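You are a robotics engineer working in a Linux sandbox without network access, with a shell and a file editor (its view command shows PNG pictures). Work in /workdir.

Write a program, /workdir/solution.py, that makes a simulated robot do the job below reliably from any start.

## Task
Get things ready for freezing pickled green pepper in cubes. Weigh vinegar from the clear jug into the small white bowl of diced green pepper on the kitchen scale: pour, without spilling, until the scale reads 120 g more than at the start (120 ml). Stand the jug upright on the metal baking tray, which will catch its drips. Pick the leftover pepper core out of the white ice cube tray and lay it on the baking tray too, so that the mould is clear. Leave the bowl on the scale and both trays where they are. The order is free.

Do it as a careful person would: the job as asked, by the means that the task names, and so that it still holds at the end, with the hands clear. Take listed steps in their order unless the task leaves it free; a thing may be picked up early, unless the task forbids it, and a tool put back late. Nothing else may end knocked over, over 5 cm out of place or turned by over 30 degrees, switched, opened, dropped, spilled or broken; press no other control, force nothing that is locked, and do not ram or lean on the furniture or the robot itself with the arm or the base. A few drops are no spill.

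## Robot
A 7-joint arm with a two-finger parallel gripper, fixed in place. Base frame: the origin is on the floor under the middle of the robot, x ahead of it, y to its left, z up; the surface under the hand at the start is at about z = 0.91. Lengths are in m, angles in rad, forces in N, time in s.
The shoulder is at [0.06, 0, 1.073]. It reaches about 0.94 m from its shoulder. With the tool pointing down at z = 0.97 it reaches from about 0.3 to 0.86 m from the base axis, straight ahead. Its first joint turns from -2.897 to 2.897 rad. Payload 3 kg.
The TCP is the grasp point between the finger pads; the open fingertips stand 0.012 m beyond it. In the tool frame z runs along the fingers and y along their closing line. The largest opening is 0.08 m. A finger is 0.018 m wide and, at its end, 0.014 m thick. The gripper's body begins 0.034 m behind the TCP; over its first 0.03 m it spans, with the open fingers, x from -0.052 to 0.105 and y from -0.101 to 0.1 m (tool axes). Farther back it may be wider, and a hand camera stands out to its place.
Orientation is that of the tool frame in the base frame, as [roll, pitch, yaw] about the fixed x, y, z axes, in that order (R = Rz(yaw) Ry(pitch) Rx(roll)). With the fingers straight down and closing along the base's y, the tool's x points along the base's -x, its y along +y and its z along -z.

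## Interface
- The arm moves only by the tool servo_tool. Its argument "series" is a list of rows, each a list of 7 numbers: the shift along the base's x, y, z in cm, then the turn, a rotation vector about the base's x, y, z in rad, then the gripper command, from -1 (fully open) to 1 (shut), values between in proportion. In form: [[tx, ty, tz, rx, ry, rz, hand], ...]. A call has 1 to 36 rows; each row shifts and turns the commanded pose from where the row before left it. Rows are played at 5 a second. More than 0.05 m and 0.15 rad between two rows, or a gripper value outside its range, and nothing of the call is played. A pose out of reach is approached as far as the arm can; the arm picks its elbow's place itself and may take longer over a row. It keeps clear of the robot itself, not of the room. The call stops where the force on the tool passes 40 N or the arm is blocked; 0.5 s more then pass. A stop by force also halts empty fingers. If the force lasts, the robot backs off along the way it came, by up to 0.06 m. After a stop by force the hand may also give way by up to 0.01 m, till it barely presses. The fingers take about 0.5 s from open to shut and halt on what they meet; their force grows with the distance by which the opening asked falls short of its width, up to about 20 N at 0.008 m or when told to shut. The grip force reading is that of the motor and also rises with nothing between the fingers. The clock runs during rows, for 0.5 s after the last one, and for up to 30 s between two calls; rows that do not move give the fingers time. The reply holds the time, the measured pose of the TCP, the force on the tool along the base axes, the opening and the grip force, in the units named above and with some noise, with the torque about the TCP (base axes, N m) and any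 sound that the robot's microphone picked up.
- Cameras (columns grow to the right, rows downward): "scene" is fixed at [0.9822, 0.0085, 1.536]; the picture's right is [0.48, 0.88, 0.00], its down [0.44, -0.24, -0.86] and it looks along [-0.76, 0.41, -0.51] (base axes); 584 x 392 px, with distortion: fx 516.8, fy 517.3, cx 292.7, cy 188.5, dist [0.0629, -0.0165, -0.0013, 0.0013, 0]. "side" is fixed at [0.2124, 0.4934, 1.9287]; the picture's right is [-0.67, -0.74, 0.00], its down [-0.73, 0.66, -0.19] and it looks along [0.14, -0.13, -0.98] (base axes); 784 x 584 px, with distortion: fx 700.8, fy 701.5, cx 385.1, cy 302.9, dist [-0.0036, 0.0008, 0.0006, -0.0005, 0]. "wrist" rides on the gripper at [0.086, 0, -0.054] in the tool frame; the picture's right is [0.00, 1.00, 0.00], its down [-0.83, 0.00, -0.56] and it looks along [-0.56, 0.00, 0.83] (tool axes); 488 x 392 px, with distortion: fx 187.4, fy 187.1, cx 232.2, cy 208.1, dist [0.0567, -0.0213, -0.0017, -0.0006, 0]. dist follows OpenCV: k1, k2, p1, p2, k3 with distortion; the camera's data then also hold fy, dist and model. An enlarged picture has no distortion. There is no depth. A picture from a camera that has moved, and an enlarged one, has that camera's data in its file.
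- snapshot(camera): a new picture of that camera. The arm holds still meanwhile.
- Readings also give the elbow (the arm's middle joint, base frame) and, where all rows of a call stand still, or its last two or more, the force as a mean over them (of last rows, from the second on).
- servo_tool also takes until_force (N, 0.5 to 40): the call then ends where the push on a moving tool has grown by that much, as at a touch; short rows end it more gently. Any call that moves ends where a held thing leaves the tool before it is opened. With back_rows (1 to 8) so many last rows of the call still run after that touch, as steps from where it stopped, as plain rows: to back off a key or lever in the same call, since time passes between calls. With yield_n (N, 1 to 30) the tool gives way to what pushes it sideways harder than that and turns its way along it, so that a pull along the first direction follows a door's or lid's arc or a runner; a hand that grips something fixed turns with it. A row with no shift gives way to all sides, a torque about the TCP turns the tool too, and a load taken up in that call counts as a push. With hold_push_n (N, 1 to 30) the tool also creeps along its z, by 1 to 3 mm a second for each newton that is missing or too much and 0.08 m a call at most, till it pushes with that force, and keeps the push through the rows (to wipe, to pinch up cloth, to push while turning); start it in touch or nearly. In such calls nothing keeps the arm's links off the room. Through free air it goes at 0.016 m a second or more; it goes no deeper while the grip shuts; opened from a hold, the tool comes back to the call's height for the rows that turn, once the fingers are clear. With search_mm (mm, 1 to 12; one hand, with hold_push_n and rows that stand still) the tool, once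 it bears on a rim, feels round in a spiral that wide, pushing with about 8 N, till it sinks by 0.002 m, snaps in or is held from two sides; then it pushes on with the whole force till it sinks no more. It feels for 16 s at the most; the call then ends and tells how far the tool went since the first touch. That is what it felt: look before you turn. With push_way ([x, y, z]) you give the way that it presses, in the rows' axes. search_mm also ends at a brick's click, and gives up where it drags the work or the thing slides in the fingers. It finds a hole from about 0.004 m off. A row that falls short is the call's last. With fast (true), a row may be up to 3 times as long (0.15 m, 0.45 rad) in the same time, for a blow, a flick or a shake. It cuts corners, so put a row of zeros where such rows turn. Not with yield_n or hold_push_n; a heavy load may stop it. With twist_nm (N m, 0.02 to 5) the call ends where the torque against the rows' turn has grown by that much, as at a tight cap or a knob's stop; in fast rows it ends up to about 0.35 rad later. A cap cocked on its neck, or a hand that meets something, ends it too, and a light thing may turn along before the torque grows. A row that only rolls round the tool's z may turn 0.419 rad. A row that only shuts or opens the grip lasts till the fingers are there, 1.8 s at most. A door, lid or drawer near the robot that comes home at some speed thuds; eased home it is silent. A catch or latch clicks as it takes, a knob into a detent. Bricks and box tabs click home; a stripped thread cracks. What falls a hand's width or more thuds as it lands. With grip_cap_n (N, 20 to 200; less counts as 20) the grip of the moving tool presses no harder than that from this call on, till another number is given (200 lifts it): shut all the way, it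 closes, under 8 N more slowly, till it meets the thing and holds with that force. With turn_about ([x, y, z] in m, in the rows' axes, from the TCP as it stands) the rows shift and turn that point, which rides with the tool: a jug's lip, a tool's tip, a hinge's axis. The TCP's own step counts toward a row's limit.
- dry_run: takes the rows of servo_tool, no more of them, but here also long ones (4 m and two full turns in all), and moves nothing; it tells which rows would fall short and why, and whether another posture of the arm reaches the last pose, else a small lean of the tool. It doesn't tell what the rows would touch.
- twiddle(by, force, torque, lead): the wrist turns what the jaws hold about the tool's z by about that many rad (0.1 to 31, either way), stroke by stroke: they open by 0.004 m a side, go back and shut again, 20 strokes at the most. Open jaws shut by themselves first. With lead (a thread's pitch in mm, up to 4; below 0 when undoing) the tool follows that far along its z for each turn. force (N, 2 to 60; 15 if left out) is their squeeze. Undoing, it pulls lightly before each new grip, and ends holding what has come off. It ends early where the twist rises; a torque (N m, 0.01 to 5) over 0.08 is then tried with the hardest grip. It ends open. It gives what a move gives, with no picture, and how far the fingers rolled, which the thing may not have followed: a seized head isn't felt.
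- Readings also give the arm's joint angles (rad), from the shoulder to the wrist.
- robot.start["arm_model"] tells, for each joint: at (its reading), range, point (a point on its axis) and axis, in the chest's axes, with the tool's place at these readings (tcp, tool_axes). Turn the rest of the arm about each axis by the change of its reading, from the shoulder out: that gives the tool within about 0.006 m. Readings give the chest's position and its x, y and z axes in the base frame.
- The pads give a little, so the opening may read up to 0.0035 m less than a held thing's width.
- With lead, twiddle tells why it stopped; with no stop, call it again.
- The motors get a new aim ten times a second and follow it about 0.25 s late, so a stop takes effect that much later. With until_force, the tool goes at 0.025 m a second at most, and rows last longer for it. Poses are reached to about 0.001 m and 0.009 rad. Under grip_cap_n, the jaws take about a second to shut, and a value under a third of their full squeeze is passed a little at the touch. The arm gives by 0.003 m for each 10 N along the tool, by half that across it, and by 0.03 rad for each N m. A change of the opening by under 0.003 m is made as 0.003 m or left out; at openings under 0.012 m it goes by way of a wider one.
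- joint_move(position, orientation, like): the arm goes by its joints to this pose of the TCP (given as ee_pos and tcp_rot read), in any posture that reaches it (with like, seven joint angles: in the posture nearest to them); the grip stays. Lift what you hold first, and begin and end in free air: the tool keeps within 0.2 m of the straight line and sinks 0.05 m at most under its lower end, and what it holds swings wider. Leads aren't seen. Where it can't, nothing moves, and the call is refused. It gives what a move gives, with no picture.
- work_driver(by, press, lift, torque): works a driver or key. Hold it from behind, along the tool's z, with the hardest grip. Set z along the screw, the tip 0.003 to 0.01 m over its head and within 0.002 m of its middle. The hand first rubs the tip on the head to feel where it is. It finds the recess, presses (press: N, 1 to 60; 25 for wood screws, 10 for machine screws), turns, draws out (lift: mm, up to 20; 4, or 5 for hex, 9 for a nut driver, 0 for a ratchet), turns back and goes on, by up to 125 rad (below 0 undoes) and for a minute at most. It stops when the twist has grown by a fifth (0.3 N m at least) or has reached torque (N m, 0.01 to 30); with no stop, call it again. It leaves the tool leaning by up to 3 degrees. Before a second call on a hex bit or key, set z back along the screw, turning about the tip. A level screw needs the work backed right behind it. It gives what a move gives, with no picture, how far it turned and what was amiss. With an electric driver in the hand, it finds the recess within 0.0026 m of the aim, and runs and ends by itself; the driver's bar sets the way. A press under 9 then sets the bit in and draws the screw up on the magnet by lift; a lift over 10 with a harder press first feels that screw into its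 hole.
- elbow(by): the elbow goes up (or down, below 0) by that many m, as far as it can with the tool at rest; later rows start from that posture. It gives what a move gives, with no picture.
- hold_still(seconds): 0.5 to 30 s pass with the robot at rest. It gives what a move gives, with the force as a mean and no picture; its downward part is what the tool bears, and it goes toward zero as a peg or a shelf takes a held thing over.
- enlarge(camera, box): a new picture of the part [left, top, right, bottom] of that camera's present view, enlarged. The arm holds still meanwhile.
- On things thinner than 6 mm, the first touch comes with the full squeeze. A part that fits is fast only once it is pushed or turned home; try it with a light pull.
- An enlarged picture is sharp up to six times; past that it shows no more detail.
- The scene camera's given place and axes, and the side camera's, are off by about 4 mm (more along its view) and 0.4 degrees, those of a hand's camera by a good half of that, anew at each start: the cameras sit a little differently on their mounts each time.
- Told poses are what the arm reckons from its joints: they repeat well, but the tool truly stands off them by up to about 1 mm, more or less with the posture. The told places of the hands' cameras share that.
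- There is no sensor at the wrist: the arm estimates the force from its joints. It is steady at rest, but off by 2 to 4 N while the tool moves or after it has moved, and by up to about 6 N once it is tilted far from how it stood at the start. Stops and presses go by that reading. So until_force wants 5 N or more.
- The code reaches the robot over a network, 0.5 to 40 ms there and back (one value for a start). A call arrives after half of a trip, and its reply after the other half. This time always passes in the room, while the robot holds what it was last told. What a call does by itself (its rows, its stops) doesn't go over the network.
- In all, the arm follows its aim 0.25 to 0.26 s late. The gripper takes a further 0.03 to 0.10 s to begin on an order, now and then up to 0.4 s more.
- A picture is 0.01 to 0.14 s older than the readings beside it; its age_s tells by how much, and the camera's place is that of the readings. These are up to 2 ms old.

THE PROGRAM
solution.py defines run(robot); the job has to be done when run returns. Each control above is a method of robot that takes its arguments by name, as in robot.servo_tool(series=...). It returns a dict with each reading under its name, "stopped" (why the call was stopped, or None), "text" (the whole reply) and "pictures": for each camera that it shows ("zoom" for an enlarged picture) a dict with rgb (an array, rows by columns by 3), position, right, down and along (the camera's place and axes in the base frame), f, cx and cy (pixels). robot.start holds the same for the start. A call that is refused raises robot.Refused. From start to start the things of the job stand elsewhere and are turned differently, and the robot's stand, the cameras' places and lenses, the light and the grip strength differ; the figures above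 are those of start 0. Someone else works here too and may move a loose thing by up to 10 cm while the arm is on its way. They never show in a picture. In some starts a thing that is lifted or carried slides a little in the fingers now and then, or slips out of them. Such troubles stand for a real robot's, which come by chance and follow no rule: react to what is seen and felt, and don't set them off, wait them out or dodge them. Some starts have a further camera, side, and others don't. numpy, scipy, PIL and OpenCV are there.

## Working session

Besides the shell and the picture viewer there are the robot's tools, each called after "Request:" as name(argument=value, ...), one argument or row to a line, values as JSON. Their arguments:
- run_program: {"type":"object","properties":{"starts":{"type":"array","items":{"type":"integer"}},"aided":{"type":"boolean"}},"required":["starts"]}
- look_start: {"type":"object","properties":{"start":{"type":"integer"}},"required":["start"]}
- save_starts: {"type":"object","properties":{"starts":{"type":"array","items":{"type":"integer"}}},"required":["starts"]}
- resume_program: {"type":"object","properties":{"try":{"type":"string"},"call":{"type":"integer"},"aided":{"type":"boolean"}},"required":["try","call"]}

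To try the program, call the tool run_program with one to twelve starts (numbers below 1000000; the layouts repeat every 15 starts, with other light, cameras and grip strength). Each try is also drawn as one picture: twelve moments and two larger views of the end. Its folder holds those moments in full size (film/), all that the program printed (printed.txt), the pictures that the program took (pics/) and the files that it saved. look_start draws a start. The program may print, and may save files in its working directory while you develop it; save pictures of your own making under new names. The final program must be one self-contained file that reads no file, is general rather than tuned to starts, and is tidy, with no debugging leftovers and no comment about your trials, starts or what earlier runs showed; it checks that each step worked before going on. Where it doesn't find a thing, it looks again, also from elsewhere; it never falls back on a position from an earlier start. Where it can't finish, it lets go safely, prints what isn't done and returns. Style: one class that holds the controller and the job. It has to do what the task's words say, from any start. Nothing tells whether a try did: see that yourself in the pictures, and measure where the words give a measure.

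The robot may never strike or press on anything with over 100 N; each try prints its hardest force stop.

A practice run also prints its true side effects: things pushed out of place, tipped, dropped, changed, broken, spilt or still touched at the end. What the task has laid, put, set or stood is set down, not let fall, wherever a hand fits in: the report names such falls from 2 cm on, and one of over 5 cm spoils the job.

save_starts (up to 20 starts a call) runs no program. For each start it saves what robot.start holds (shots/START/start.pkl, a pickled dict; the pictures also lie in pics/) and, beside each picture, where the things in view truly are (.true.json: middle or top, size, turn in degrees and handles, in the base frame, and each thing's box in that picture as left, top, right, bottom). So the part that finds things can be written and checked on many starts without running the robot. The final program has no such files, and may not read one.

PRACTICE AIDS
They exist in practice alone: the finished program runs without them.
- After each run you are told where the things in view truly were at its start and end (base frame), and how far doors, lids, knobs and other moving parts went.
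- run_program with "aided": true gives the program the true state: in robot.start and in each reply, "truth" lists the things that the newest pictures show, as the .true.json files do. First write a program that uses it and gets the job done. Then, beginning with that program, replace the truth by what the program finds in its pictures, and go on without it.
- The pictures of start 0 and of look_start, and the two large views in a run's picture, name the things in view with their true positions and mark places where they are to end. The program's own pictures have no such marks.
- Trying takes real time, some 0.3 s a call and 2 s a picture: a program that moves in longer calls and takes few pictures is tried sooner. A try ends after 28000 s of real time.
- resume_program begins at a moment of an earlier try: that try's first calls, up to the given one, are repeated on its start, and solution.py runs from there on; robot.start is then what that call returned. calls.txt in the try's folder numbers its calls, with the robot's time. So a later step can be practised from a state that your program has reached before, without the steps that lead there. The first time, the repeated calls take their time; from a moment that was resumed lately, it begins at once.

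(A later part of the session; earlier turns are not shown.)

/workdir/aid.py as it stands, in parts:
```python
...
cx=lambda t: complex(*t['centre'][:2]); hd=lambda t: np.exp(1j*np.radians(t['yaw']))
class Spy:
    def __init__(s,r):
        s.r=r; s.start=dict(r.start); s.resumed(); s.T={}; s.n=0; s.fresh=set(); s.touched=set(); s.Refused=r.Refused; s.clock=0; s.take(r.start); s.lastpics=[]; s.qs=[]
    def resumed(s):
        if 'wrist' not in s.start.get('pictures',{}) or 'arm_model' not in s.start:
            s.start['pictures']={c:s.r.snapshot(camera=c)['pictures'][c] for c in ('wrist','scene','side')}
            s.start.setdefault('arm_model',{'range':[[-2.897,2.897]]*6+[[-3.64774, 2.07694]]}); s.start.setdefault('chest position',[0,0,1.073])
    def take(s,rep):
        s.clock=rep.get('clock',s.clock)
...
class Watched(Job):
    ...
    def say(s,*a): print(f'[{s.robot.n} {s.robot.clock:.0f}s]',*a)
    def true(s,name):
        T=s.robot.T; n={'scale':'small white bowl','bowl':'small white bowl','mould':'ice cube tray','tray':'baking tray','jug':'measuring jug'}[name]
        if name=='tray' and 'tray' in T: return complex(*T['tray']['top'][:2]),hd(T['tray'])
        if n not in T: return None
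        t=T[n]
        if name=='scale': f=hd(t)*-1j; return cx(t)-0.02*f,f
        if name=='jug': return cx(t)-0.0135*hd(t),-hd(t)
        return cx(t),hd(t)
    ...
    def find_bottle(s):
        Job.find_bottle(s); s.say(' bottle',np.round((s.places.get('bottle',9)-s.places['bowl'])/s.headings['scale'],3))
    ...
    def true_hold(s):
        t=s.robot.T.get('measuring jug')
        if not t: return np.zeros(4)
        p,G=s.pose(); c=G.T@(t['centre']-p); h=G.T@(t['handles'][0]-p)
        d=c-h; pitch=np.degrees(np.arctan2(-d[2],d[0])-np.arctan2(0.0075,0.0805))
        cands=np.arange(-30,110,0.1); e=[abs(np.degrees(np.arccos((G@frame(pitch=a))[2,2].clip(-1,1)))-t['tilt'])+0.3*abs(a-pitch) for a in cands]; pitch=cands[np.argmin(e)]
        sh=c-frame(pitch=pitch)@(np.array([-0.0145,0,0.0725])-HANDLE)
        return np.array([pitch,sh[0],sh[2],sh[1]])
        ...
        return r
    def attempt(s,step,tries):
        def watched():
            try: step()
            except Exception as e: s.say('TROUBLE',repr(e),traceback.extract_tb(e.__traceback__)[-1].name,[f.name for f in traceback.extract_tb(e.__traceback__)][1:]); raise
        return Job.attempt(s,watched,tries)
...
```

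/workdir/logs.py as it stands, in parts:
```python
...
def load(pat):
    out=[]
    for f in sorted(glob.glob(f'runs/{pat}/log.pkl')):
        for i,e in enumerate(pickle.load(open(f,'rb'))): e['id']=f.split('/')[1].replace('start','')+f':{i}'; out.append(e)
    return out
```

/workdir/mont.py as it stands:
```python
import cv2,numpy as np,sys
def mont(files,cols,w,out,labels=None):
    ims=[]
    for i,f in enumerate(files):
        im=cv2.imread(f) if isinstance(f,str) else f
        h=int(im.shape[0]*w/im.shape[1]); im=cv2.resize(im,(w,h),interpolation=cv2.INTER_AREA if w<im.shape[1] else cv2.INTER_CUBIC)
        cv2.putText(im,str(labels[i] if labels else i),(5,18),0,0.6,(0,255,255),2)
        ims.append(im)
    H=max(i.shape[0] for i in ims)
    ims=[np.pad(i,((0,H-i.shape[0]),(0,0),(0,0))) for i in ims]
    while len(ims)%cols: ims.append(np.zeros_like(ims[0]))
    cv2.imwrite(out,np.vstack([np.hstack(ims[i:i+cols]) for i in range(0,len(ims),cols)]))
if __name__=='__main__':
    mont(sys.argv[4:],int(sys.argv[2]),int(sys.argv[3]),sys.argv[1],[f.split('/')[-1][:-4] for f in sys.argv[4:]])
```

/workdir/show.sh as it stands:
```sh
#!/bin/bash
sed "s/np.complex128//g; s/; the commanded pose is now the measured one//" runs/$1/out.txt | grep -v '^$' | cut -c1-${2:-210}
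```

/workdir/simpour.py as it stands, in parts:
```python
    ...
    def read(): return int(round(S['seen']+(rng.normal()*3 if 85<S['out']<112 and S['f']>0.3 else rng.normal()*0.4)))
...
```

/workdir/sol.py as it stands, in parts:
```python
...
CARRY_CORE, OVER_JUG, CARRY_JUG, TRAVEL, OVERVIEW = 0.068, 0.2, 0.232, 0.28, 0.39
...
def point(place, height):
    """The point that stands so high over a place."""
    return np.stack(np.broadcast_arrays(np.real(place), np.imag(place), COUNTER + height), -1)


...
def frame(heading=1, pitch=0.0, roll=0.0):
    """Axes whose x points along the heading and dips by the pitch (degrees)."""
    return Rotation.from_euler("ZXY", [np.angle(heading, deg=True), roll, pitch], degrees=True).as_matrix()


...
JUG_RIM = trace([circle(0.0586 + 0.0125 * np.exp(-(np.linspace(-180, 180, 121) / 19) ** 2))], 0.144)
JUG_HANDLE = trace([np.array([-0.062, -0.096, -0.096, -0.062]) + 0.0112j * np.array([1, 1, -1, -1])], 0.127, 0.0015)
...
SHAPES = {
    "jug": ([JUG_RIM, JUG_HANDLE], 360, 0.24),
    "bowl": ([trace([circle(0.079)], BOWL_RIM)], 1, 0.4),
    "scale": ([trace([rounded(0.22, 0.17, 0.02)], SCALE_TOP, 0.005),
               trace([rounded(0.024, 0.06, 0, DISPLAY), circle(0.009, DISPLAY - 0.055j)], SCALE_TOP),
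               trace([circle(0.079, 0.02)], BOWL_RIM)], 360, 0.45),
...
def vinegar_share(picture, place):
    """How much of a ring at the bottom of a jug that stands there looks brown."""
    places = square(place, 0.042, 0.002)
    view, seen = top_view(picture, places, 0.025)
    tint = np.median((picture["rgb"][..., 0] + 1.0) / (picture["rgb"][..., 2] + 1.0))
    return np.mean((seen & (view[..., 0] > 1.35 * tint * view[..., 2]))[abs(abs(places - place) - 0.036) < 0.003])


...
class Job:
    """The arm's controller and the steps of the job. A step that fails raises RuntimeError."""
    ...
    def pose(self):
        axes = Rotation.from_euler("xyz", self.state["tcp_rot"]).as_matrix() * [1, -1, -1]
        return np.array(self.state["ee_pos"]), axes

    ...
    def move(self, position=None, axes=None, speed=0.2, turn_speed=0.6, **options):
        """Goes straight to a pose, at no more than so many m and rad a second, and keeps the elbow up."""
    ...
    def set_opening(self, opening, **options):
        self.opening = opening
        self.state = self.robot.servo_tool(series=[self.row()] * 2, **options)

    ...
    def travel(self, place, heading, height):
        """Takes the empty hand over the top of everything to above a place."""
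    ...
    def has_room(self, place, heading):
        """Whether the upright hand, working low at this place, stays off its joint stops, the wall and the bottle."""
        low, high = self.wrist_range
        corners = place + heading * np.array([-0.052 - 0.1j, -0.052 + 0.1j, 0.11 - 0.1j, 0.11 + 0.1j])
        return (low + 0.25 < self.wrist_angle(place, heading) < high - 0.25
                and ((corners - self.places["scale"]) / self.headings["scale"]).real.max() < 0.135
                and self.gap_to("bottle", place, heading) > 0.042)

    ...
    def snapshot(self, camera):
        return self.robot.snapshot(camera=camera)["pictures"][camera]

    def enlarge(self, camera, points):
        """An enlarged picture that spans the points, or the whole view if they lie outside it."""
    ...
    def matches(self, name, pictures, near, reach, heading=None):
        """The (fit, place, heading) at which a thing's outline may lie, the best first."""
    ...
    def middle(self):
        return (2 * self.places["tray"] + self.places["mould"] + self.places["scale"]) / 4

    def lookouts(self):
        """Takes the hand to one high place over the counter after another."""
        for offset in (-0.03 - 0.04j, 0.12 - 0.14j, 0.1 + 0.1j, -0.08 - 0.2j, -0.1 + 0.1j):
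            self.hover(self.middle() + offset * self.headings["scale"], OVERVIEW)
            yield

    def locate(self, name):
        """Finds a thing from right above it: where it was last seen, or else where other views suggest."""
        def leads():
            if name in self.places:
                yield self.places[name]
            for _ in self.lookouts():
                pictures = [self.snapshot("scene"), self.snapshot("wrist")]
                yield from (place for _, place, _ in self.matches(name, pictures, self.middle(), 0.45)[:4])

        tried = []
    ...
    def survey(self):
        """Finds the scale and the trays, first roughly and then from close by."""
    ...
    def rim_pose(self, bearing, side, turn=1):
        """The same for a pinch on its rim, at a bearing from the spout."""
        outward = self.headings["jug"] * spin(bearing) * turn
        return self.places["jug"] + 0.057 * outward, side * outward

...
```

```bash
cd /workdir && cat t_view.py logs.py; python3 t_view.py 026_start18 7,43,85,90 3
```

```text
from logs import *
from sol import *
import sys
def draw(e,k=0):
    p=e['pics'][k]; im=gam(p['rgb'],0.8)[...,::-1].copy()
    if e['kind']=='find' and e['true'] and e['name']=='jug':
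        c,d=e['true']; o=np.hstack(SHAPES['jug'][0])[0]; z=e['T']['measuring jug']['centre'][2]-0.982
        for q in project(p,point(c+plan(o)*d,o[:,2]+z))[::3]: cv2.circle(im,tuple(int(x) for x in q),1,(0,255,0),-1)
    f=f"v/{e['id'].split(':')[0]}_{e['n']}.png"; cv2.imwrite(f,im); return f
if __name__=='__main__':
    ns=[int(x) for x in sys.argv[2].split(',')]
    fs=[draw(e,-1) for e in load(sys.argv[1]) if e['n'] in ns]
    os.system(f'python3 mont.py v/m.png {sys.argv[3] if len(sys.argv)>3 else 4} 480 '+' '.join(fs))
from dev import *
def load(pat):
    out=[]
    for f in sorted(glob.glob(f'runs/{pat}/log.pkl')):
        for i,e in enumerate(pickle.load(open(f,'rb'))): e['id']=f.split('/')[1].replace('start','')+f':{i}'; out.append(e)
    return out
```

View /workdir/v/m.png

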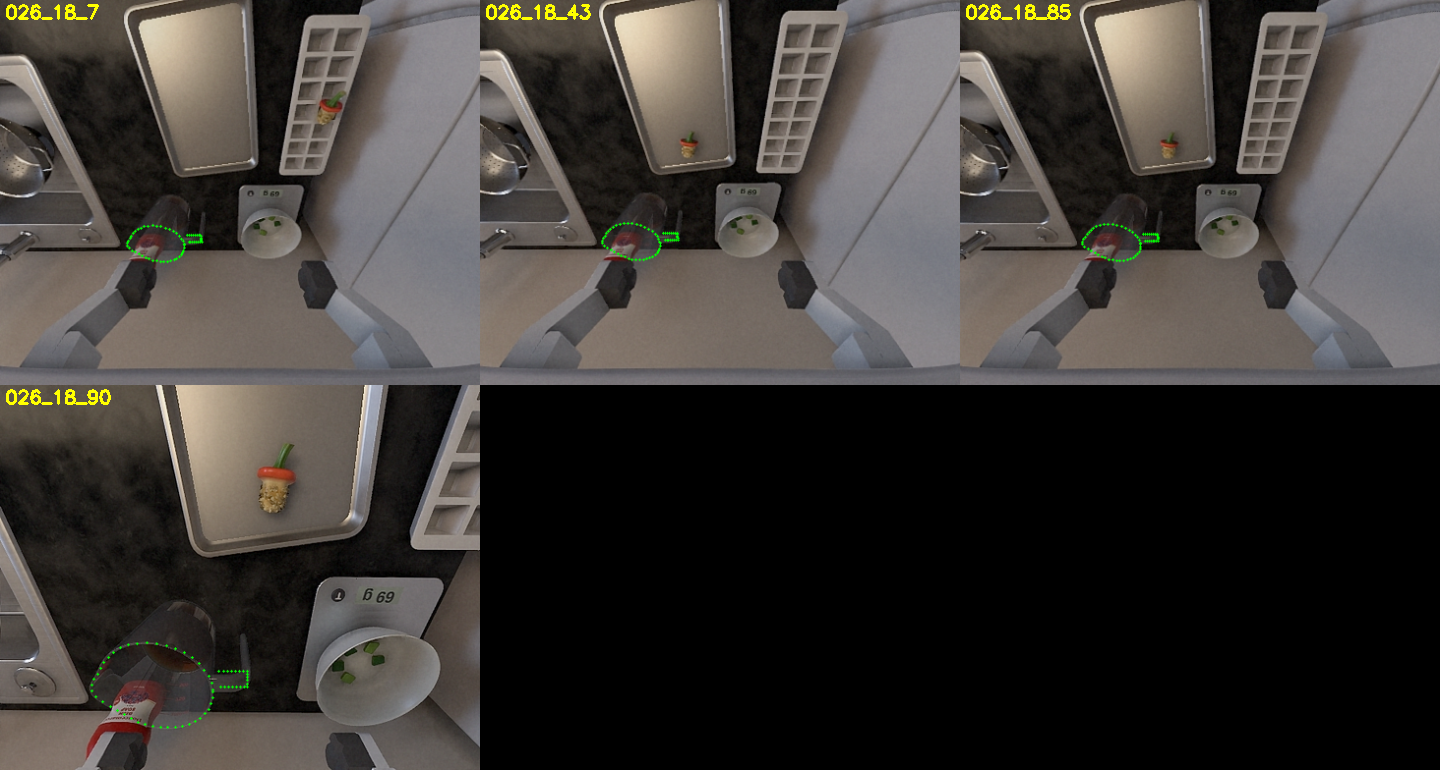

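```bash
cd /workdir && cat > t_jugfit.py <<'EOF'
from logs import *
from sol import *
from multiprocessing import Pool
E=[e for e in load('02[1256]_*') if e['kind']=='find' and e['name']=='jug' and e['true'] and e['reach']>0.1]
def f(i):
    e=E[i]; j=Job.__new__(Job); j.places=e['places']; j.headings=e['headings']
    M=j.matches('jug',e['pics'],e['near'],e['reach'],e['heading'])
    c=e['true'][0]; up=e['T']['measuring jug']['tilt']<3
    if e['reach']<0.2: M=[m for m in M if vinegar_share(e['pics'][0],m[1])>0.15]
    T=[(k,m[0]) for k,m in enumerate(M) if abs(m[1]-c)<(0.012 if e['reach']<.2 else .03)]; F=[m[0] for m in M if abs(m[1]-c)>0.03]
    return e['id'],e['n'],e['reach'],up,round(abs(e['near']-c),2),(T[0][0],round(float(T[0][1]),2)) if T else None,round(float(max(F,default=0)),2), 'tray' if e['T']['measuring jug']['centre'][2]>0.984 else ''
if __name__=='__main__':
    R=Pool(8).map(f,range(len(E)))
    for reach in (0.45,0.12):
        for r in R:
            if r[2]==reach and r[3]: print(*r)
EOF
nproc; OMP_NUM_THREADS=1 python3 t_jugfit.py
```

```text
2
021_1:12 9 0.45 True 0.22 (0, 0.35) 0.27 
021_1:19 43 0.45 True 0.22 (0, 0.4) 0.3 
021_10:12 7 0.45 True 0.22 (0, 0.39) 0.24 
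021_10:19 41 0.45 True 0.21 (0, 0.36) 0.22 
021_10:39 218 0.45 True 0.21 (0, 0.35) 0.22 tray
021_10:43 229 0.45 True 0.21 None 0.25 tray
021_10:54 271 0.45 True 0.21 (0, 0.37) 0.23 tray
021_10:59 284 0.45 True 0.21 None 0.24 tray
021_10:62 291 0.45 True 0.21 None 0.27 tray
021_10:65 299 0.45 True 0.21 (3, 0.32) 0.38 tray
021_10:66 302 0.45 True 0.21 None 0.3 tray
021_10:71 318 0.45 True 0.21 (0, 0.37) 0.25 tray
021_10:76 332 0.45 True 0.21 None 0.25 tray
021_10:78 338 0.45 True 0.21 (5, 0.2) 0.27 tray
021_10:81 348 0.45 True 0.21 (0, 0.36) 0.35 tray
021_10:84 357 0.45 True 0.21 None 0.28 tray
021_10:94 398 0.45 True 0.21 (0, 0.39) 0.2 tray
021_10:98 408 0.45 True 0.21 None 0.26 tray
021_10:102 419 0.45 True 0.21 None 0.27 tray
021_10:105 428 0.45 True 0.21 (2, 0.32) 0.37 tray
021_10:108 435 0.45 True 0.21 None 0.3 tray
021_11:12 6 0.45 True 0.23 (0, 0.5) 0.23 
021_9:12 8 0.45 True 0.29 (0, 0.45) 0.3 
022_10:12 7 0.45 True 0.22 (0, 0.38) 0.24 
022_12:12 7 0.45 True 0.3 (0, 0.42) 0.27 
022_13:12 7 0.45 True 0.24 (0, 0.61) 0.21 
022_14:12 8 0.45 True 0.18 (0, 0.45) 0.21 
022_16:12 7 0.45 True 0.22 (0, 0.4) 0.28 
022_17:12 7 0.45 True 0.19 (0, 0.42) 0.25 
022_18:12 8 0.45 True 0.28 None 0.25 
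022_18:19 44 0.45 True 0.28 None 0.23 
022_18:20 54 0.45 True 0.28 (0, 0.39) 0.24 
022_18:35 183 0.45 True 0.3 None 0.22 
025_1:12 7 0.45 True 0.22 (0, 0.41) 0.28 
025_13:12 7 0.45 True 0.24 (0, 0.6) 0.22 
025_15:12 7 0.45 True 0.28 (0, 0.47) 0.28 
026_10:12 6 0.45 True 0.22 (0, 0.35) 0.22 
026_12:12 7 0.45 True 0.3 (0, 0.44) 0.27 
026_14:12 7 0.45 True 0.18 (0, 0.48) 0.25 
026_18:12 7 0.45 True 0.28 None 0.22 
026_18:19 43 0.45 True 0.28 None 0.22 
026_18:32 85 0.45 True 0.28 None 0.25 
026_19:12 7 0.45 True 0.28 (0, 0.49) 0.22 
026_39:12 7 0.45 True 0.29 (0, 0.41) 0.24 
026_54:12 7 0.45 True 0.29 (0, 0.41) 0.24 
026_59:12 8 0.45 True 0.19 (0, 0.52) 0.31 
021_1:20 45 0.12 True 0.01 (0, 0.76) 0.24 
021_1:33 164 0.12 True 0.01 (0, 0.58) 0.23 tray
021_10:20 44 0.12 True 0.01 (0, 0.67) 0.16 
021_10:22 64 0.12 True 0.01 (0, 0.69) 0.16 
021_10:25 84 0.12 True 0.0 (0, 0.68) 0.17 
021_10:38 214 0.12 True 0.0 (0, 0.31) 0.15 tray
021_10:40 220 0.12 True 0.0 (0, 0.28) 0.15 tray
021_10:41 223 0.12 True 0.31 None 0.0 tray
021_10:42 225 0.12 True 0.27 None 0.0 tray
021_10:44 231 0.12 True 0.32 None 0.0 tray
021_10:45 234 0.12 True 0.3 None 0.0 tray
021_10:48 244 0.12 True 0.35 None 0.0 tray
021_10:50 247 0.12 True 0.39 None 0.0 tray
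021_10:53 268 0.12 True 0.41 None 0.0 tray
021_10:55 273 0.12 True 0.0 (0, 0.31) 0.16 tray
021_10:56 275 0.12 True 0.21 None 0.0 tray
021_10:57 278 0.12 True 0.31 None 0.0 tray
021_10:58 280 0.12 True 0.0 (0, 0.29) 0.16 tray
021_10:60 286 0.12 True 0.38 None 0.0 tray
021_10:61 288 0.12 True 0.32 None 0.0 tray
021_10:63 294 0.12 True 0.24 None 0.0 tray
021_10:64 296 0.12 True 0.23 None 0.0 tray
021_10:68 312 0.12 True 0.41 None 0.0 tray
021_10:70 315 0.12 True 0.41 None 0.0 tray
021_10:72 320 0.12 True 0.0 (0, 0.29) 0.17 tray
021_10:73 323 0.12 True 0.27 None 0.0 tray
021_10:74 325 0.12 True 0.0 (0, 0.29) 0.15 tray
021_10:75 328 0.12 True 0.31 None 0.0 tray
021_10:77 334 0.12 True 0.34 None 0.0 tray
021_10:79 341 0.12 True 0.23 None 0.0 tray
021_10:80 344 0.12 True 0.38 None 0.0 tray
021_10:82 351 0.12 True 0.25 None 0.0 tray
021_10:83 354 0.12 True 0.35 None 0.0 tray
021_10:85 359 0.12 True 0.11 (0, 0.44) 0.21 tray
021_10:93 395 0.12 True 0.0 (0, 0.3) 0.18 tray
021_10:95 400 0.12 True 0.0 (0, 0.3) 0.0 tray
021_10:96 402 0.12 True 0.21 None 0.0 tray
021_10:97 405 0.12 True 0.3 None 0.0 tray
021_10:99 410 0.12 True 0.3 None 0.0 tray
021_10:100 413 0.12 True 0.38 None 0.0 tray
021_10:101 416 0.12 True 0.39 None 0.09 tray
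021_10:103 422 0.12 True 0.24 None 0.0 tray
021_10:104 424 0.12 True 0.36 None 0.15 tray
021_10:106 430 0.12 True 0.25 None 0.0 tray
021_10:107 432 0.12 True 0.23 None 0.0 tray
021_10:109 437 0.12 True 0.11 (0, 0.45) 0.23 tray
021_11:19 39 0.12 True 0.0 (0, 0.75) 0.15 
021_11:32 154 0.12 True 0.0 (0, 0.51) 0.18 tray
021_9:19 42 0.12 True 0.01 (0, 0.63) 0.17 
021_9:32 156 0.12 True 0.0 (0, 0.52) 0.17 tray
022_10:19 40 0.12 True 0.01 (0, 0.69) 0.14 
022_10:21 61 0.12 True 0.01 (0, 0.66) 0.15 
022_10:35 171 0.12 True 0.0 (0, 0.3) 0.15 tray
022_10:36 173 0.12 True 0.0 (0, 0.48) 0.15 tray
022_12:19 42 0.12 True 0.0 (0, 0.57) 0.0 
022_12:31 160 0.12 True 0.0 None 0.17 tray
022_12:32 162 0.12 True 0.0 (0, 0.47) 0.19 tray
022_13:19 42 0.12 True 0.0 (0, 0.81) 0.22 
022_13:31 153 0.12 True 0.0 (0, 0.55) 0.22 tray
022_14:19 41 0.12 True 0.0 (0, 0.76) 0.2 
022_14:21 63 0.12 True 0.01 (0, 0.72) 0.14 
022_14:35 153 0.12 True 0.0 (0, 0.53) 0.24 tray
022_14:38 171 0.12 True 0.01 (0, 0.56) 0.26 tray
022_14:41 190 0.12 True 0.01 (0, 0.56) 0.25 tray
022_14:44 210 0.12 True 0.01 (0, 0.55) 0.26 tray
022_14:47 229 0.12 True 0.01 (0, 0.56) 0.26 tray
022_16:19 42 0.12 True 0.0 (0, 0.71) 0.18 
022_16:32 147 0.12 True 0.0 (0, 0.58) 0.21 tray
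022_17:19 41 0.12 True 0.0 (0, 0.7) 0.14 
022_17:31 163 0.12 True 0.0 (0, 0.43) 0.22 tray
022_18:21 58 0.12 True 0.0 (0, 0.6) 0.12 
022_18:36 189 0.12 True 0.12 (0, 0.41) 0.13 
022_18:38 193 0.12 True 0.0 (0, 0.4) 0.0 
022_18:39 195 0.12 True 0.0 (0, 0.4) 0.13 
022_18:40 198 0.12 True 0.0 (0, 0.43) 0.13 
022_18:42 219 0.12 True 0.01 (0, 0.45) 0.0 
022_18:49 251 0.12 True 0.0 (0, 0.36) 0.18 tray
022_18:50 253 0.12 True 0.0 (0, 0.5) 0.17 tray
025_1:19 39 0.12 True 0.01 (0, 0.75) 0.22 
025_1:33 159 0.12 True 0.0 (0, 0.62) 0.19 tray
025_13:19 42 0.12 True 0.0 (0, 0.79) 0.2 
025_13:33 157 0.12 True 0.0 (0, 0.57) 0.26 tray
025_15:19 39 0.12 True 0.0 (0, 0.66) 0.18 
025_15:32 164 0.12 True 0.0 (0, 0.42) 0.26 tray
026_10:19 39 0.12 True 0.01 (0, 0.68) 0.14 
026_10:22 60 0.12 True 0.01 (0, 0.67) 0.16 
026_10:36 165 0.12 True 0.0 (6, 0.16) 0.23 tray
026_10:37 167 0.12 True 0.0 (0, 0.43) 0.25 tray
026_12:19 39 0.12 True 0.0 (0, 0.58) 0.19 
026_12:32 162 0.12 True 0.0 (2, 0.18) 0.21 tray
026_12:33 164 0.12 True 0.0 (0, 0.45) 0.23 tray
026_14:19 39 0.12 True 0.0 (0, 0.77) 0.2 
026_14:22 61 0.12 True 0.01 (0, 0.7) 0.0 
026_14:36 169 0.12 True 0.0 (0, 0.53) 0.24 tray
026_18:20 46 0.12 True 0.2 None 0.12 
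026_18:21 48 0.12 True 0.2 None 0.0 
026_18:22 50 0.12 True 0.2 None 0.14 
026_18:23 52 0.12 True 0.24 None 0.0 
026_18:24 55 0.12 True 0.35 None 0.12 
026_18:25 57 0.12 True 0.35 None 0.25 
026_18:26 59 0.12 True 0.35 None 0.18 
026_18:29 76 0.12 True 0.29 None 0.1 
026_18:30 79 0.12 True 0.29 None 0.0 
026_18:31 81 0.12 True 0.29 None 0.0 
026_18:33 88 0.12 True 0.2 None 0.0 
026_18:34 90 0.12 True 0.12 (0, 0.51) 0.14 
026_18:37 110 0.12 True 0.01 (0, 0.6) 0.14 
026_19:19 40 0.12 True 0.0 (0, 0.59) 0.23 
026_19:22 63 0.12 True 0.01 (0, 0.65) 0.16 
026_19:35 181 0.12 True 0.0 (0, 0.47) 0.19 tray
026_39:19 43 0.12 True 0.02 (0, 0.73) 0.21 
026_39:33 153 0.12 True 0.01 (0, 0.42) 0.28 tray
026_54:19 44 0.12 True 0.0 (0, 0.72) 0.18 
026_54:34 159 0.12 True 0.01 (0, 0.45) 0.22 tray
026_59:19 41 0.12 True 0.01 (0, 0.66) 0.16 
026_59:22 65 0.12 True 0.01 (0, 0.59) 0.0 
026_59:36 187 0.12 True 0.0 (0, 0.49) 0.24 tray
```

```bash
cd /workdir && python3 - <<'EOF'
s=open('sol.py').read()
s=s.replace('''"jug": ([JUG_RIM, JUG_HANDLE], 360, 0.24),''','''"jug": ([JUG_RIM, JUG_HANDLE], 360, 0.33),''')
old='''            for _ in self.lookouts():
                pictures = [self.snapshot("scene"), self.snapshot("wrist")]
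                yield from (place for _, place, _ in self.matches(name, pictures, self.middle(), 0.45)[:4])
'''
new='''            hints = []
            for _ in self.lookouts():
                wide = self.matches(name, [self.snapshot("scene"), self.snapshot("wrist")], self.middle(), 0.45)[:4]
                yield from (place for fit, place, _ in wide if fit > SHAPES[name][2])
                hints += wide
            yield from (place for _, place, _ in sorted(hints, key=lambda match: -match[0])[:12])
'''
assert old in s
s=s.replace(old,new)
open('sol.py','w').write(s)
a=open('aid.py').read()
a=a.replace("    def attempt(s,step,tries):","""    lasth=None
    def play(s,rows,**o):
        try: Job.play(s,rows,**o)
        finally:
            if s.held=='jug' and s.robot.T and WATCH:
                keep=s.robot.lastpics; s.robot.enlarge(camera='wrist',box=[100,50,400,350]); s.robot.lastpics=keep; t=s.true_hold()*[1,1e3,1e3,1e3]; j=s.robot.T.get('measuring jug')
                if j and (s.lasth is None or np.abs(t-s.lasth).max()>2): s.say('  HOLD',t.round(1).tolist(),'z',s.state['ee_pos'][2],'tilt',j['tilt'],'cz',j['centre'][2],'w',s.state['width'],'g',s.state['gripper_force'],traceback.extract_stack()[-3].name)
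                s.lasth=t
    def attempt(s,step,tries):""")
a=a.replace("class Spy:","WATCH=True\nclass Spy:")
open('aid.py','w').write(a)
EOF
cat sol.py aid.py > solution.py
```

```text
(no output)
```

Request:
run_program(
  starts=[18,18,18,10,12,20],
  aided=true,
)

```text
start 18: the program ran to its end; ended at 245 s after 226 calls; force stops 0; side effects: none; picture: runs/031_start18/film.png
truly, at the start (base frame, m): measuring jug middle [0.575, 0.439, 0.982], turned 137.0 degrees; small white bowl middle [0.421, 0.654, 0.961], turned 135.0 degrees; tray top [0.315, 0.318, 0.914], turned 53.0 degrees; red pepper core middle [0.147, 0.491, 0.958], turned -140.0 degrees; baking tray middle [0.315, 0.318, 0.919], turned 53.0 degrees; dish soap flip lid middle [0.732, 0.456, 1.129], turned to -0.0 degrees (shut 0.0, open 150.0); kitchen scale tare button middle [0.385, 0.54, 0.929], slid to -0.0 (shut 0.0, open 0.002); dish soap middle [0.732, 0.456, 1.016], turned -45.0 degrees
truly, at the end (base frame, m): measuring jug middle [0.457, 0.445, 0.993], turned 175.0 degrees; small white bowl middle [0.421, 0.654, 0.961], turned 135.0 degrees; tray top [0.313, 0.317, 0.914], turned 52.0 degrees; red pepper core middle [0.365, 0.385, 0.931], turned -144.0 degrees; kitchen scale tare button middle [0.385, 0.54, 0.929], slid to -0.0 (shut 0.0, open 0.002); green pepper chunk middle [0.419, 0.623, 0.935], turned -94.0 degrees; green pepper chunk middle [0.392, 0.641, 0.935], turned -149.0 degrees; green pepper chunk middle [0.446, 0.637, 0.935], turned -37.0 degrees; kitchen scale middle [0.407, 0.64, 0.919], turned -45.0 degrees; baking tray middle [0.313, 0.317, 0.919], turned 52.0 degrees; green pepper chunk middle [0.395, 0.67, 0.935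], turned 152.0 degrees; green pepper chunk middle [0.448, 0.669, 0.935], turned 23.0 degrees; ice cube tray middle [0.166, 0.484, 0.926], turned -135.0 degrees; top sink unit drawer middle [0.351, 0.393, 0.788], slid to 0.0 (shut 0.0, open 0.475)
truly, parts that move: dish soap flip lid turns from 0 (shut) to 150 (open) degrees: -0 at the start, -0 to -0 on the way, -0 at the end; kitchen scale tare button slides from 0 (shut) to 2 (open) mm: -0 at the start, -0 to -0 on the way, -0 at the end; top sink unit drawer slides from 0 (shut) to 475 (open) mm: 0 at the start, 0 to 0 on the way, 0 at the end; freezer door turns from 0 (shut) to 112 (open) degrees: 0 at the start, 0 to 0 on the way, 0 at the end; second sink unit drawer slides from 0 (shut) to 475 (open) mm: 0 at the start, 0 to 0 on the way, 0 at the end
[79 87s] TROUBLE RuntimeError('stopped in row 8: the held thing left the tool; the commanded pose is now the measured one') play ['weigh_vinegar', 'f', 'lift_jug', 'move', 'play', 'play']
[104 115s] TROUBLE RuntimeError('stopped in row 9: the held thing left the tool; the commanded pose is now the measured one') play ['weigh_vinegar', 'f', 'lift_jug', 'move', 'play', 'play']
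[131 144s] TROUBLE RuntimeError("the fingers missed the jug's handle") grip_jug ['weigh_vinegar', 'f', 'grip_jug']
[160 175s] TROUBLE RuntimeError("the fingers missed the jug's handle") grip_jug ['weigh_vinegar', 'f', 'grip_jug']
[191 207s] TROUBLE RuntimeError("the fingers missed the jug's handle") grip_jug ['weigh_vinegar', 'f', 'grip_jug']
[223 241s] TROUBLE RuntimeError("the fingers missed the jug's handle") grip_jug ['weigh_vinegar', 'f', 'grip_jug']
Not done: weighing the vinegar and standing the jug on the baking tray (the fingers missed the jug's handle).
The scale reads 0 g more than at the start.

start 10: the program ran to its end; ended at 160 s after 199 calls; force stops 0; side effects: none; picture: runs/031_start10/film.png
truly, at the start (base frame, m): measuring jug middle [0.688, -0.112, 0.982], turned 5.0 degrees; small white bowl middle [0.732, 0.11, 0.961], turned 90.0 degrees; tray top [0.398, -0.179, 0.914], turned -10.0 degrees; red pepper core middle [0.423, 0.188, 0.958], turned 175.0 degrees; baking tray middle [0.398, -0.179, 0.919], turned -10.0 degrees; kitchen scale tare button middle [0.626, 0.055, 0.929], slid to -0.0 (shut 0.0, open 0.002); dish soap flip lid middle [0.812, -0.25, 1.129], turned to -0.0 degrees (shut 0.0, open 150.0); ice cube tray middle [0.432, 0.17, 0.926], turned -180.0 degrees
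truly, at the end (base frame, m): measuring jug middle [0.334, -0.177, 0.986], turned -100.0 degrees; small white bowl middle [0.732, 0.11, 0.961], turned 90.0 degrees; tray top [0.398, -0.179, 0.914], turned -10.0 degrees; red pepper core middle [0.48, -0.195, 0.931], turned 175.0 degrees; baking tray middle [0.398, -0.179, 0.919], turned -10.0 degrees; kitchen scale tare button middle [0.626, 0.055, 0.929], slid to -0.0 (shut 0.0, open 0.002); ice cube tray middle [0.432, 0.17, 0.926], turned -180.0 degrees; dish soap flip lid middle [0.812, -0.25, 1.129], turned to -0.0 degrees (shut 0.0, open 150.0); top sink unit drawer middle [0.526, 0.03, 0.788], slid to 0.0 (shut 0.0, open 0.475); kitchen scale middle [0.712, 0.11, 0.919], turned -90.0 degrees; dish soap middle [0.812, -0.25, 1.016], turned -90.0 degrees; green pepper chunk middle [0.758, 0.1, 0.935], turned -26.0 degrees
truly, parts that move: kitchen scale tare button slides from 0 (shut) to 2 (open) mm: -0 at the start, -0 to -0 on the way, -0 at the end; dish soap flip lid turns from 0 (shut) to 150 (open) degrees: -0 at the start, -0 to -0 on the way, -0 at the end; top sink unit drawer slides from 0 (shut) to 475 (open) mm: 0 at the start, 0 to 0 on the way, 0 at the end; second sink unit drawer slides from 0 (shut) to 475 (open) mm: 0 at the start, 0 to 0 on the way, 0 at the end; tap spout turns from 0 (shut) to 60 (open) degrees: 0 at the start, 0 to 0 on the way, 0 at the end
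The scale reads 119 g more than at the start.

start 12: the program ran to its end; ended at 143 s after 206 calls; force stops 0; side effects: none; picture: runs/031_start12/film.png
truly, at the start (base frame, m): measuring jug middle [0.677, 0.342, 0.982], turned -161.0 degrees; small white bowl middle [0.477, 0.633, 0.961], turned 135.0 degrees; tray top [0.431, 0.18, 0.914], turned -124.0 degrees; red pepper core middle [0.203, 0.47, 0.958], turned -140.0 degrees; baking tray middle [0.431, 0.18, 0.919], turned -124.0 degrees; dish soap flip lid middle [0.788, 0.435, 1.129], turned to -0.0 degrees (shut 0.0, open 150.0)
truly, at the end (base frame, m): measuring jug middle [0.414, 0.116, 0.986], turned -52.0 degrees; small white bowl middle [0.477, 0.633, 0.961], turned 135.0 degrees; tray top [0.431, 0.18, 0.914], turned -124.0 degrees; red pepper core middle [0.481, 0.252, 0.931], turned -140.0 degrees; baking tray middle [0.431, 0.18, 0.919], turned -124.0 degrees; kitchen scale tare button middle [0.441, 0.519, 0.929], slid to -0.0 (shut 0.0, open 0.002); ice cube tray middle [0.223, 0.463, 0.926], turned -135.0 degrees; dish soap flip lid middle [0.788, 0.435, 1.129], turned to -0.0 degrees (shut 0.0, open 150.0)
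truly, parts that move: dish soap flip lid turns from 0 (shut) to 150 (open) degrees: -0 at the start, -0 to -0 on the way, -0 at the end; kitchen scale tare button slides from 0 (shut) to 2 (open) mm: -0 at the start, -0 to -0 on the way, -0 at the end; tap spout turns from 0 (shut) to 60 (open) degrees: 0 at the start, 0 to 0 on the way, 0 at the end
The scale reads 120 g more than at the start.

start 20: the program ran to its end; ended at 135 s after 187 calls; force stops 0; side effects: none; picture: runs/031_start20/film.png
truly, at the start (base frame, m): measuring jug middle [0.51, 0.377, 0.982], turned -70.0 degrees; small white bowl middle [0.436, 0.591, 0.961], turned 135.0 degrees; tray top [0.348, 0.206, 0.914], turned 144.0 degrees; red pepper core middle [0.162, 0.428, 0.958], turned -140.0 degrees; ice cube tray middle [0.181, 0.421, 0.926], turned -135.0 degrees; freezer door middle [-0.233, 0.655, 1.265], turned to 0.0 degrees (shut 0.0, open 112.0)
truly, at the end (base frame, m): measuring jug middle [0.413, 0.158, 0.986], turned -52.0 degrees; small white bowl middle [0.436, 0.591, 0.961], turned 135.0 degrees; tray top [0.348, 0.206, 0.914], turned 144.0 degrees; red pepper core middle [0.279, 0.261, 0.931], turned -145.0 degrees; baking tray middle [0.348, 0.206, 0.919], turned 144.0 degrees; kitchen scale tare button middle [0.4, 0.477, 0.929], slid to -0.0 (shut 0.0, open 0.002); dish soap flip lid middle [0.746, 0.393, 1.129], turned to -0.0 degrees (shut 0.0, open 150.0); ice cube tray middle [0.181, 0.422, 0.926], turned -135.0 degrees; dish soap middle [0.747, 0.393, 1.016], turned -45.0 degrees
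truly, parts that move: freezer door turns from 0 (shut) to 112 (open) degrees: 0 at the start, 0 to 0 on the way, 0 at the end; kitchen scale tare button slides from 0 (shut) to 2 (open) mm: -0 at the start, -0 to -0 on the way, -0 at the end; top sink unit drawer slides from 0 (shut) to 475 (open) mm: 0 at the start, 0 to 0 on the way, 0 at the end; dish soap flip lid turns from 0 (shut) to 150 (open) degrees: -0 at the start, -0 to -0 on the way, -0 at the end; second sink unit drawer slides from 0 (shut) to 475 (open) mm: 0 at the start, 0 to 0 on the way, 0 at the end
The scale reads 119 g more than at the start.
```

```bash
cd /workdir && for r in 031_start18 031_start10 031_start12 031_start20; do echo == $r; ./show.sh $r 220 | grep -E "lift_jug|HOLD|!!|TROUBLE|come_to_bowl|stand_jug|turn_jug|share|MOVED"; done
```

```text
== 031_start18
  !! 24 30.6 stopped in row 7: the force on the tool changed by as much as was asked; the com [] [0.3658, 0.386, 0.9331] [-0.2, 1.3, -0.8] [0.634, 0.051, 0.265, 2.405, -0.019, 0.691, 0.318]
[49 50s] turn_jug p [0.5869, 0.4265, 1.1889] w 0.0795 g 0.1 F [-0.8, 0.7, -1.3]
[57 58s]  share 0.36 true local (-16.5-55.8j)
[73 78s]  share 1.0 true local (-80.4-0.2j)
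[75 83s] lift_jug p [0.5082, 0.4465, 1.0371] w 0.0221 g 18.2 F [-2.2, 1.5, 0.6]
[77 85s]   HOLD [17.7, 2.3, -2.6, -0.4] z 1.0717 tilt 18 cz 0.998 w 0.0221 g 18.7 lift_jug
  !! 78 86.6 stopped in row 8: the held thing left the tool; the commanded pose is now the me [] [0.5184, 0.4428, 1.1007] [-0.4, 2.1, -2.3] [0.389, 0.279, 0.431, 1.651, -0.12, 1.239, -1.991]
[79 87s]   HOLD [0.8, -77.8, -62.4, -18.5] z 1.1007 tilt 1 cz 0.983 w 0.0073 g 0.1 lift_jug
[79 87s] TROUBLE RuntimeError('stopped in row 8: the held thing left the tool') play ['weigh_vinegar', 'f', 'lift_jug', 'move', 'play', 'play']
[98 106s]  share 1.0 true local (-79.7-0.3j)
[100 110s] lift_jug p [0.43, 0.4344, 1.0361] w 0.0221 g 18.2 F [0.3, 1.0, -0.1]
[102 113s]   HOLD [18.8, 2.2, -0.8, 0.4] z 1.0717 tilt 19 cz 0.999 w 0.0221 g 17.9 lift_jug
  !! 103 114.9 stopped in row 9: the held thing left the tool; the commanded pose is now the me [] [0.4549, 0.4319, 1.1041] [-1.7, 0.0, -1.1] [0.37, 0.096, 0.476, 1.876, -0.045, 1.173, -2.185]
[104 115s]   HOLD [13.1, -45.6, -43.9, 9.7] z 1.1041 tilt 13 cz 0.993 w 0.0165 g 0.1 lift_jug
[104 115s] TROUBLE RuntimeError('stopped in row 9: the held thing left the tool') play ['weigh_vinegar', 'f', 'lift_jug', 'move', 'play', 'play']
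[126 135s]  share 0.8 true local (-69.9+12.8j)
[131 144s] TROUBLE RuntimeError("the fingers missed the jug's handle") grip_jug ['weigh_vinegar', 'f', 'grip_jug']
[155 166s]  share 0.88 true local (-72.5+12.4j)
[160 175s] TROUBLE RuntimeError("the fingers missed the jug's handle") grip_jug ['weigh_vinegar', 'f', 'grip_jug']
[186 198s]  share 0.78 true local (-73.2+11.9j)
[191 207s] TROUBLE RuntimeError("the fingers missed the jug's handle") grip_jug ['weigh_vinegar', 'f', 'grip_jug']
[218 232s]  share 0.8 true local (-71.9+13j)
[223 241s] TROUBLE RuntimeError("the fingers missed the jug's handle") grip_jug ['weigh_vinegar', 'f', 'grip_jug']
== 031_start10
  !! 24 32.3 stopped in row 7: the force on the tool changed by as much as was asked; the com [] [0.4768, -0.1939, 0.9329] [-0.7, 0.2, -0.8] [-0.267, -0.037, -0.168, 2.515, -0.016, 0.667, -0.223]
[44 47s] turn_jug p [0.6616, -0.1133, 1.1895] w 0.0801 g 0.0 F [-1.6, -1.3, 0.0]
[52 56s]  share 0.34 true local (38.7+45.2j)
[68 79s]  share 1.0 true local (-76.6+1.6j)
[70 84s] lift_jug p [0.634, -0.1787, 1.0373] w 0.0221 g 18.7 F [0.3, -0.9, 0.7]
[72 86s]   HOLD [18.9, -1.9, -1.1, -0.4] z 1.0719 tilt 19 cz 0.999 w 0.0221 g 18.7 lift_jug
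[74 89s]   HOLD [25.1, -2.6, -1.9, -0.8] z 1.1127 tilt 25 cz 1.035 w 0.0221 g 18.4 lift_jug
[78 92s]   HOLD [32.2, -3.1, -3.3, -0.0] z 1.1416 tilt 32 cz 1.059 w 0.0221 g 18.3 lift_jug
[82 97s]   HOLD [68.1, -6.8, -5.8, -0.7] z 1.1421 tilt 24 cz 1.058 w 0.0221 g 18.6 lift_jug
[84 99s] come_to_bowl p [0.5727, -0.1179, 1.1419] w 0.0221 g 27.8 F [-1.2, -0.7, -5.3]
[173 132s] stand_jug p [0.6908, 0.019, 1.1637] w 0.0221 g 28.0 F [0.3, -0.1, -3.9]
[190 149s]   HOLD [28.2, -2.7, -6.6, -0.4] z 1.0474 tilt 1 cz 0.987 w 0.0221 g 16.8 f
== 031_start12
  !! 26 33.3 stopped in row 7: the force on the tool changed by as much as was asked; the com [] [0.4831, 0.254, 0.9319] [-2.7, 0.7, -0.6] [0.401, 0.054, 0.14, 2.403, -0.017, 0.689, -0.049]
[51 56s]  share 1.0 true local (-77.6+1.4j)
[53 59s] lift_jug p [0.616, 0.3222, 1.0364] w 0.0219 g 20.6 F [-0.9, -0.3, -1.3]
[55 61s]   HOLD [18.7, 0.0, -1.1, -0.3] z 1.072 tilt 19 cz 0.999 w 0.0219 g 20.7 lift_jug
[57 63s]   HOLD [24.0, 0.3, -0.8, -0.6] z 1.11 tilt 24 cz 1.034 w 0.0219 g 20.8 lift_jug
[65 78s]   HOLD [71.2, -6.0, -4.7, -0.3] z 1.1415 tilt 27 cz 1.057 w 0.0219 g 21.0 lift_jug
[67 79s] come_to_bowl p [0.5473, 0.37, 1.1417] w 0.0219 g 20.8 F [-2.0, 0.5, -2.3]
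[182 117s] stand_jug p [0.5205, 0.54, 1.1653] w 0.0219 g 21.1 F [-1.8, 1.0, -4.8]
[198 134s]   HOLD [35.6, -1.5, -3.9, -0.9] z 1.0508 tilt 3 cz 0.989 w 0.0219 g 21.0 f
== 031_start20
  !! 28 35.9 stopped in row 7: the force on the tool changed by as much as was asked; the com [] [0.277, 0.2602, 0.9333] [-0.7, 2.2, 1.2] [1.11, -0.412, -0.272, 2.889, -0.168, 0.658, 0.403]
[53 56s]  share 0.99 true local (-74.8-2.2j)
[55 61s] lift_jug p [0.5327, 0.32, 1.0367] w 0.0219 g 18.8 F [1.0, -0.6, 0.1]
[57 64s]   HOLD [19.8, -3.5, 0.6, -0.3] z 1.072 tilt 20 cz 1.0 w 0.0219 g 18.9 lift_jug
[67 74s]   HOLD [67.0, -7.4, -2.7, -0.1] z 1.1427 tilt 23 cz 1.061 w 0.0219 g 18.7 lift_jug
[69 76s] come_to_bowl p [0.5042, 0.3288, 1.1425] w 0.0219 g 33.9 F [-0.1, -0.2, -1.8]
[165 111s] stand_jug p [0.4771, 0.5009, 1.17] w 0.0219 g 33.8 F [0.3, 0.8, -3.0]
[181 127s]   HOLD [30.3, -4.4, -2.1, -0.3] z 1.0516 tilt 3 cz 0.99 w 0.0219 g 19.9 f
```

View /workdir/runs/031_start18/film.png

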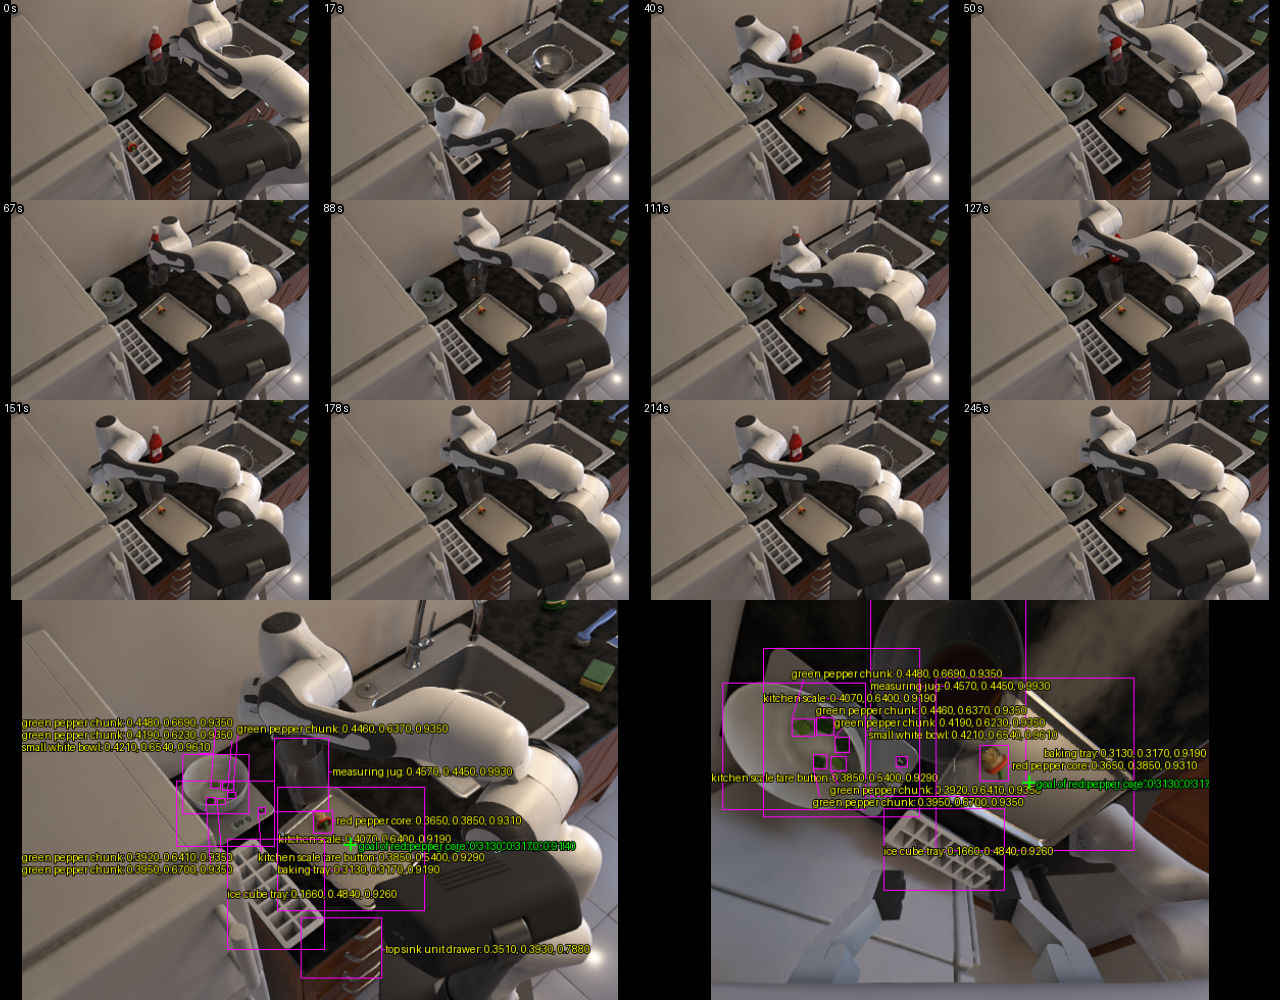

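```bash
cd /workdir && ./show.sh 021_start10 220 | sed -n 35,50p; cat > exp_slip.py <<'EOF'

WATCH=False
def exp_run(s):
    r=s.robot; r.touched.add('measuring jug')
    s.survey(); s.locate('jug'); s.find_bottle()
    def look():
        r.enlarge(camera='wrist',box=[60,20,430,370]); return r.T['measuring jug']
    def rel():
        j=look(); p,G=s.pose(); return f"c {np.round(1000*(G.T@(j['centre']-p)),1).tolist()} tilt {j['tilt']} cz {j['centre'][2]} w {s.state['width']} g {s.state['gripper_force']} t {s.state['clock']}"
    for trial in range(8):
        look(); s.places['jug'],s.headings['jug']=s.true('jug')
        if r.T['measuring jug']['tilt']>3: print('tilted'); break
        best=min((abs(s.rim_pose(b,1j*sd)[0]-s.shoulder),b,1j*sd) for b in np.r_[-130:-49:20,50:131:20] for sd in (-1,1) if s.has_room(*s.rim_pose(b,1j*sd)))
        place,heading=s.rim_pose(*best[1:]); s.opening=0.036
        if trial==0: s.travel(place,heading,OVER_JUG)
        s.move(point(place,0.17),frame(heading)); s.move(point(place,0.119),speed=0.05)
        s.set_opening(0,grip_cap_n=200 if trial%2 else 20)
        print('trial',trial,rel())
        try:
            for z in (0.02,0.04,0.06,0.08,0.1):
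                s.move(point(place,0.119+z),speed=0.03); print('  ',z,rel())
            s.move(point(place,0.119),speed=0.03,until_force=8); print('   down',rel())
        except RuntimeError as e: print('  LOST',e,rel())
        s.set_opening(0.036); s.move(point(place,0.17))
Watched.run=exp_run
EOF
cat sol.py aid.py exp_slip.py > solution.py
```

```text
[68 80s]  match jug 0.012 [(0.35, 2, 1)]
[71 86s] lift_jug p [0.6254, -0.1924, 1.0262] w 0.0221 g 16.4 F [0.4, 1.0, 0.2]
  !! 72 88.5 stopped in row 9: the held thing left the tool; the commanded pose is now the me [] [0.6358, -0.1697, 1.0615] [-2.1, -0.7, 0.6] [-0.075, 0.169, -0.225, 1.881, 0.044, 1.096, 1.707]
[72 88s] TROUBLE RuntimeError('stopped in row 9: the held thing left the tool') play ['weigh_vinegar', 'f', 'lift_jug', 'move', 'play']
[72 88s] let_go p [0.6358, -0.1697, 1.0615] w 0.0101 g 0.0 F [-2.1, -0.7, 0.6]
[77 95s]  match scale 0.12 [(0.63, 5, 0), (0.33, 33, -180), (0.24, 32, -143)]
[77 95s] settle p [0.6063, 0.1094, 1.1904] w 0.0801 g 0.0 F [0.9, 0.0, -0.1]
35.0:69 35.0:69 
[81 98s] grip_jug p [0.6064, 0.1092, 1.1905] w 0.0801 g 0.0 F [0.8, 0.1, -0.2]
[84 100s]  match jug 0.12 [(0.68, 1, 1), (0.32, 3, -110), (0.17, 64, -120)]
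[87 100s]  bottle (0.086-0.351j)
[92 107s]  match jug 0.012 [(0.36, 1, -1)]
[95 113s] lift_jug p [0.6216, -0.194, 1.0257] w 0.0221 g 17.0 F [-0.7, -0.2, -0.3]
[102 126s]  hold True exp 67.0 got [69.7, 4.1, -1.1, 0.8] true [69.0, 1.8, -4.7, -0.9] w 0.0218
[103 127s] come_to_bowl p [0.5729, -0.117, 1.1423] w 0.0218 g 28.1 F [-0.6, 0.7, -5.2]
[104 127s]  match bowl 0.12 [(0.66, 1, 0), (0.16, 28, 0), (0.11, 59, 0)]
```

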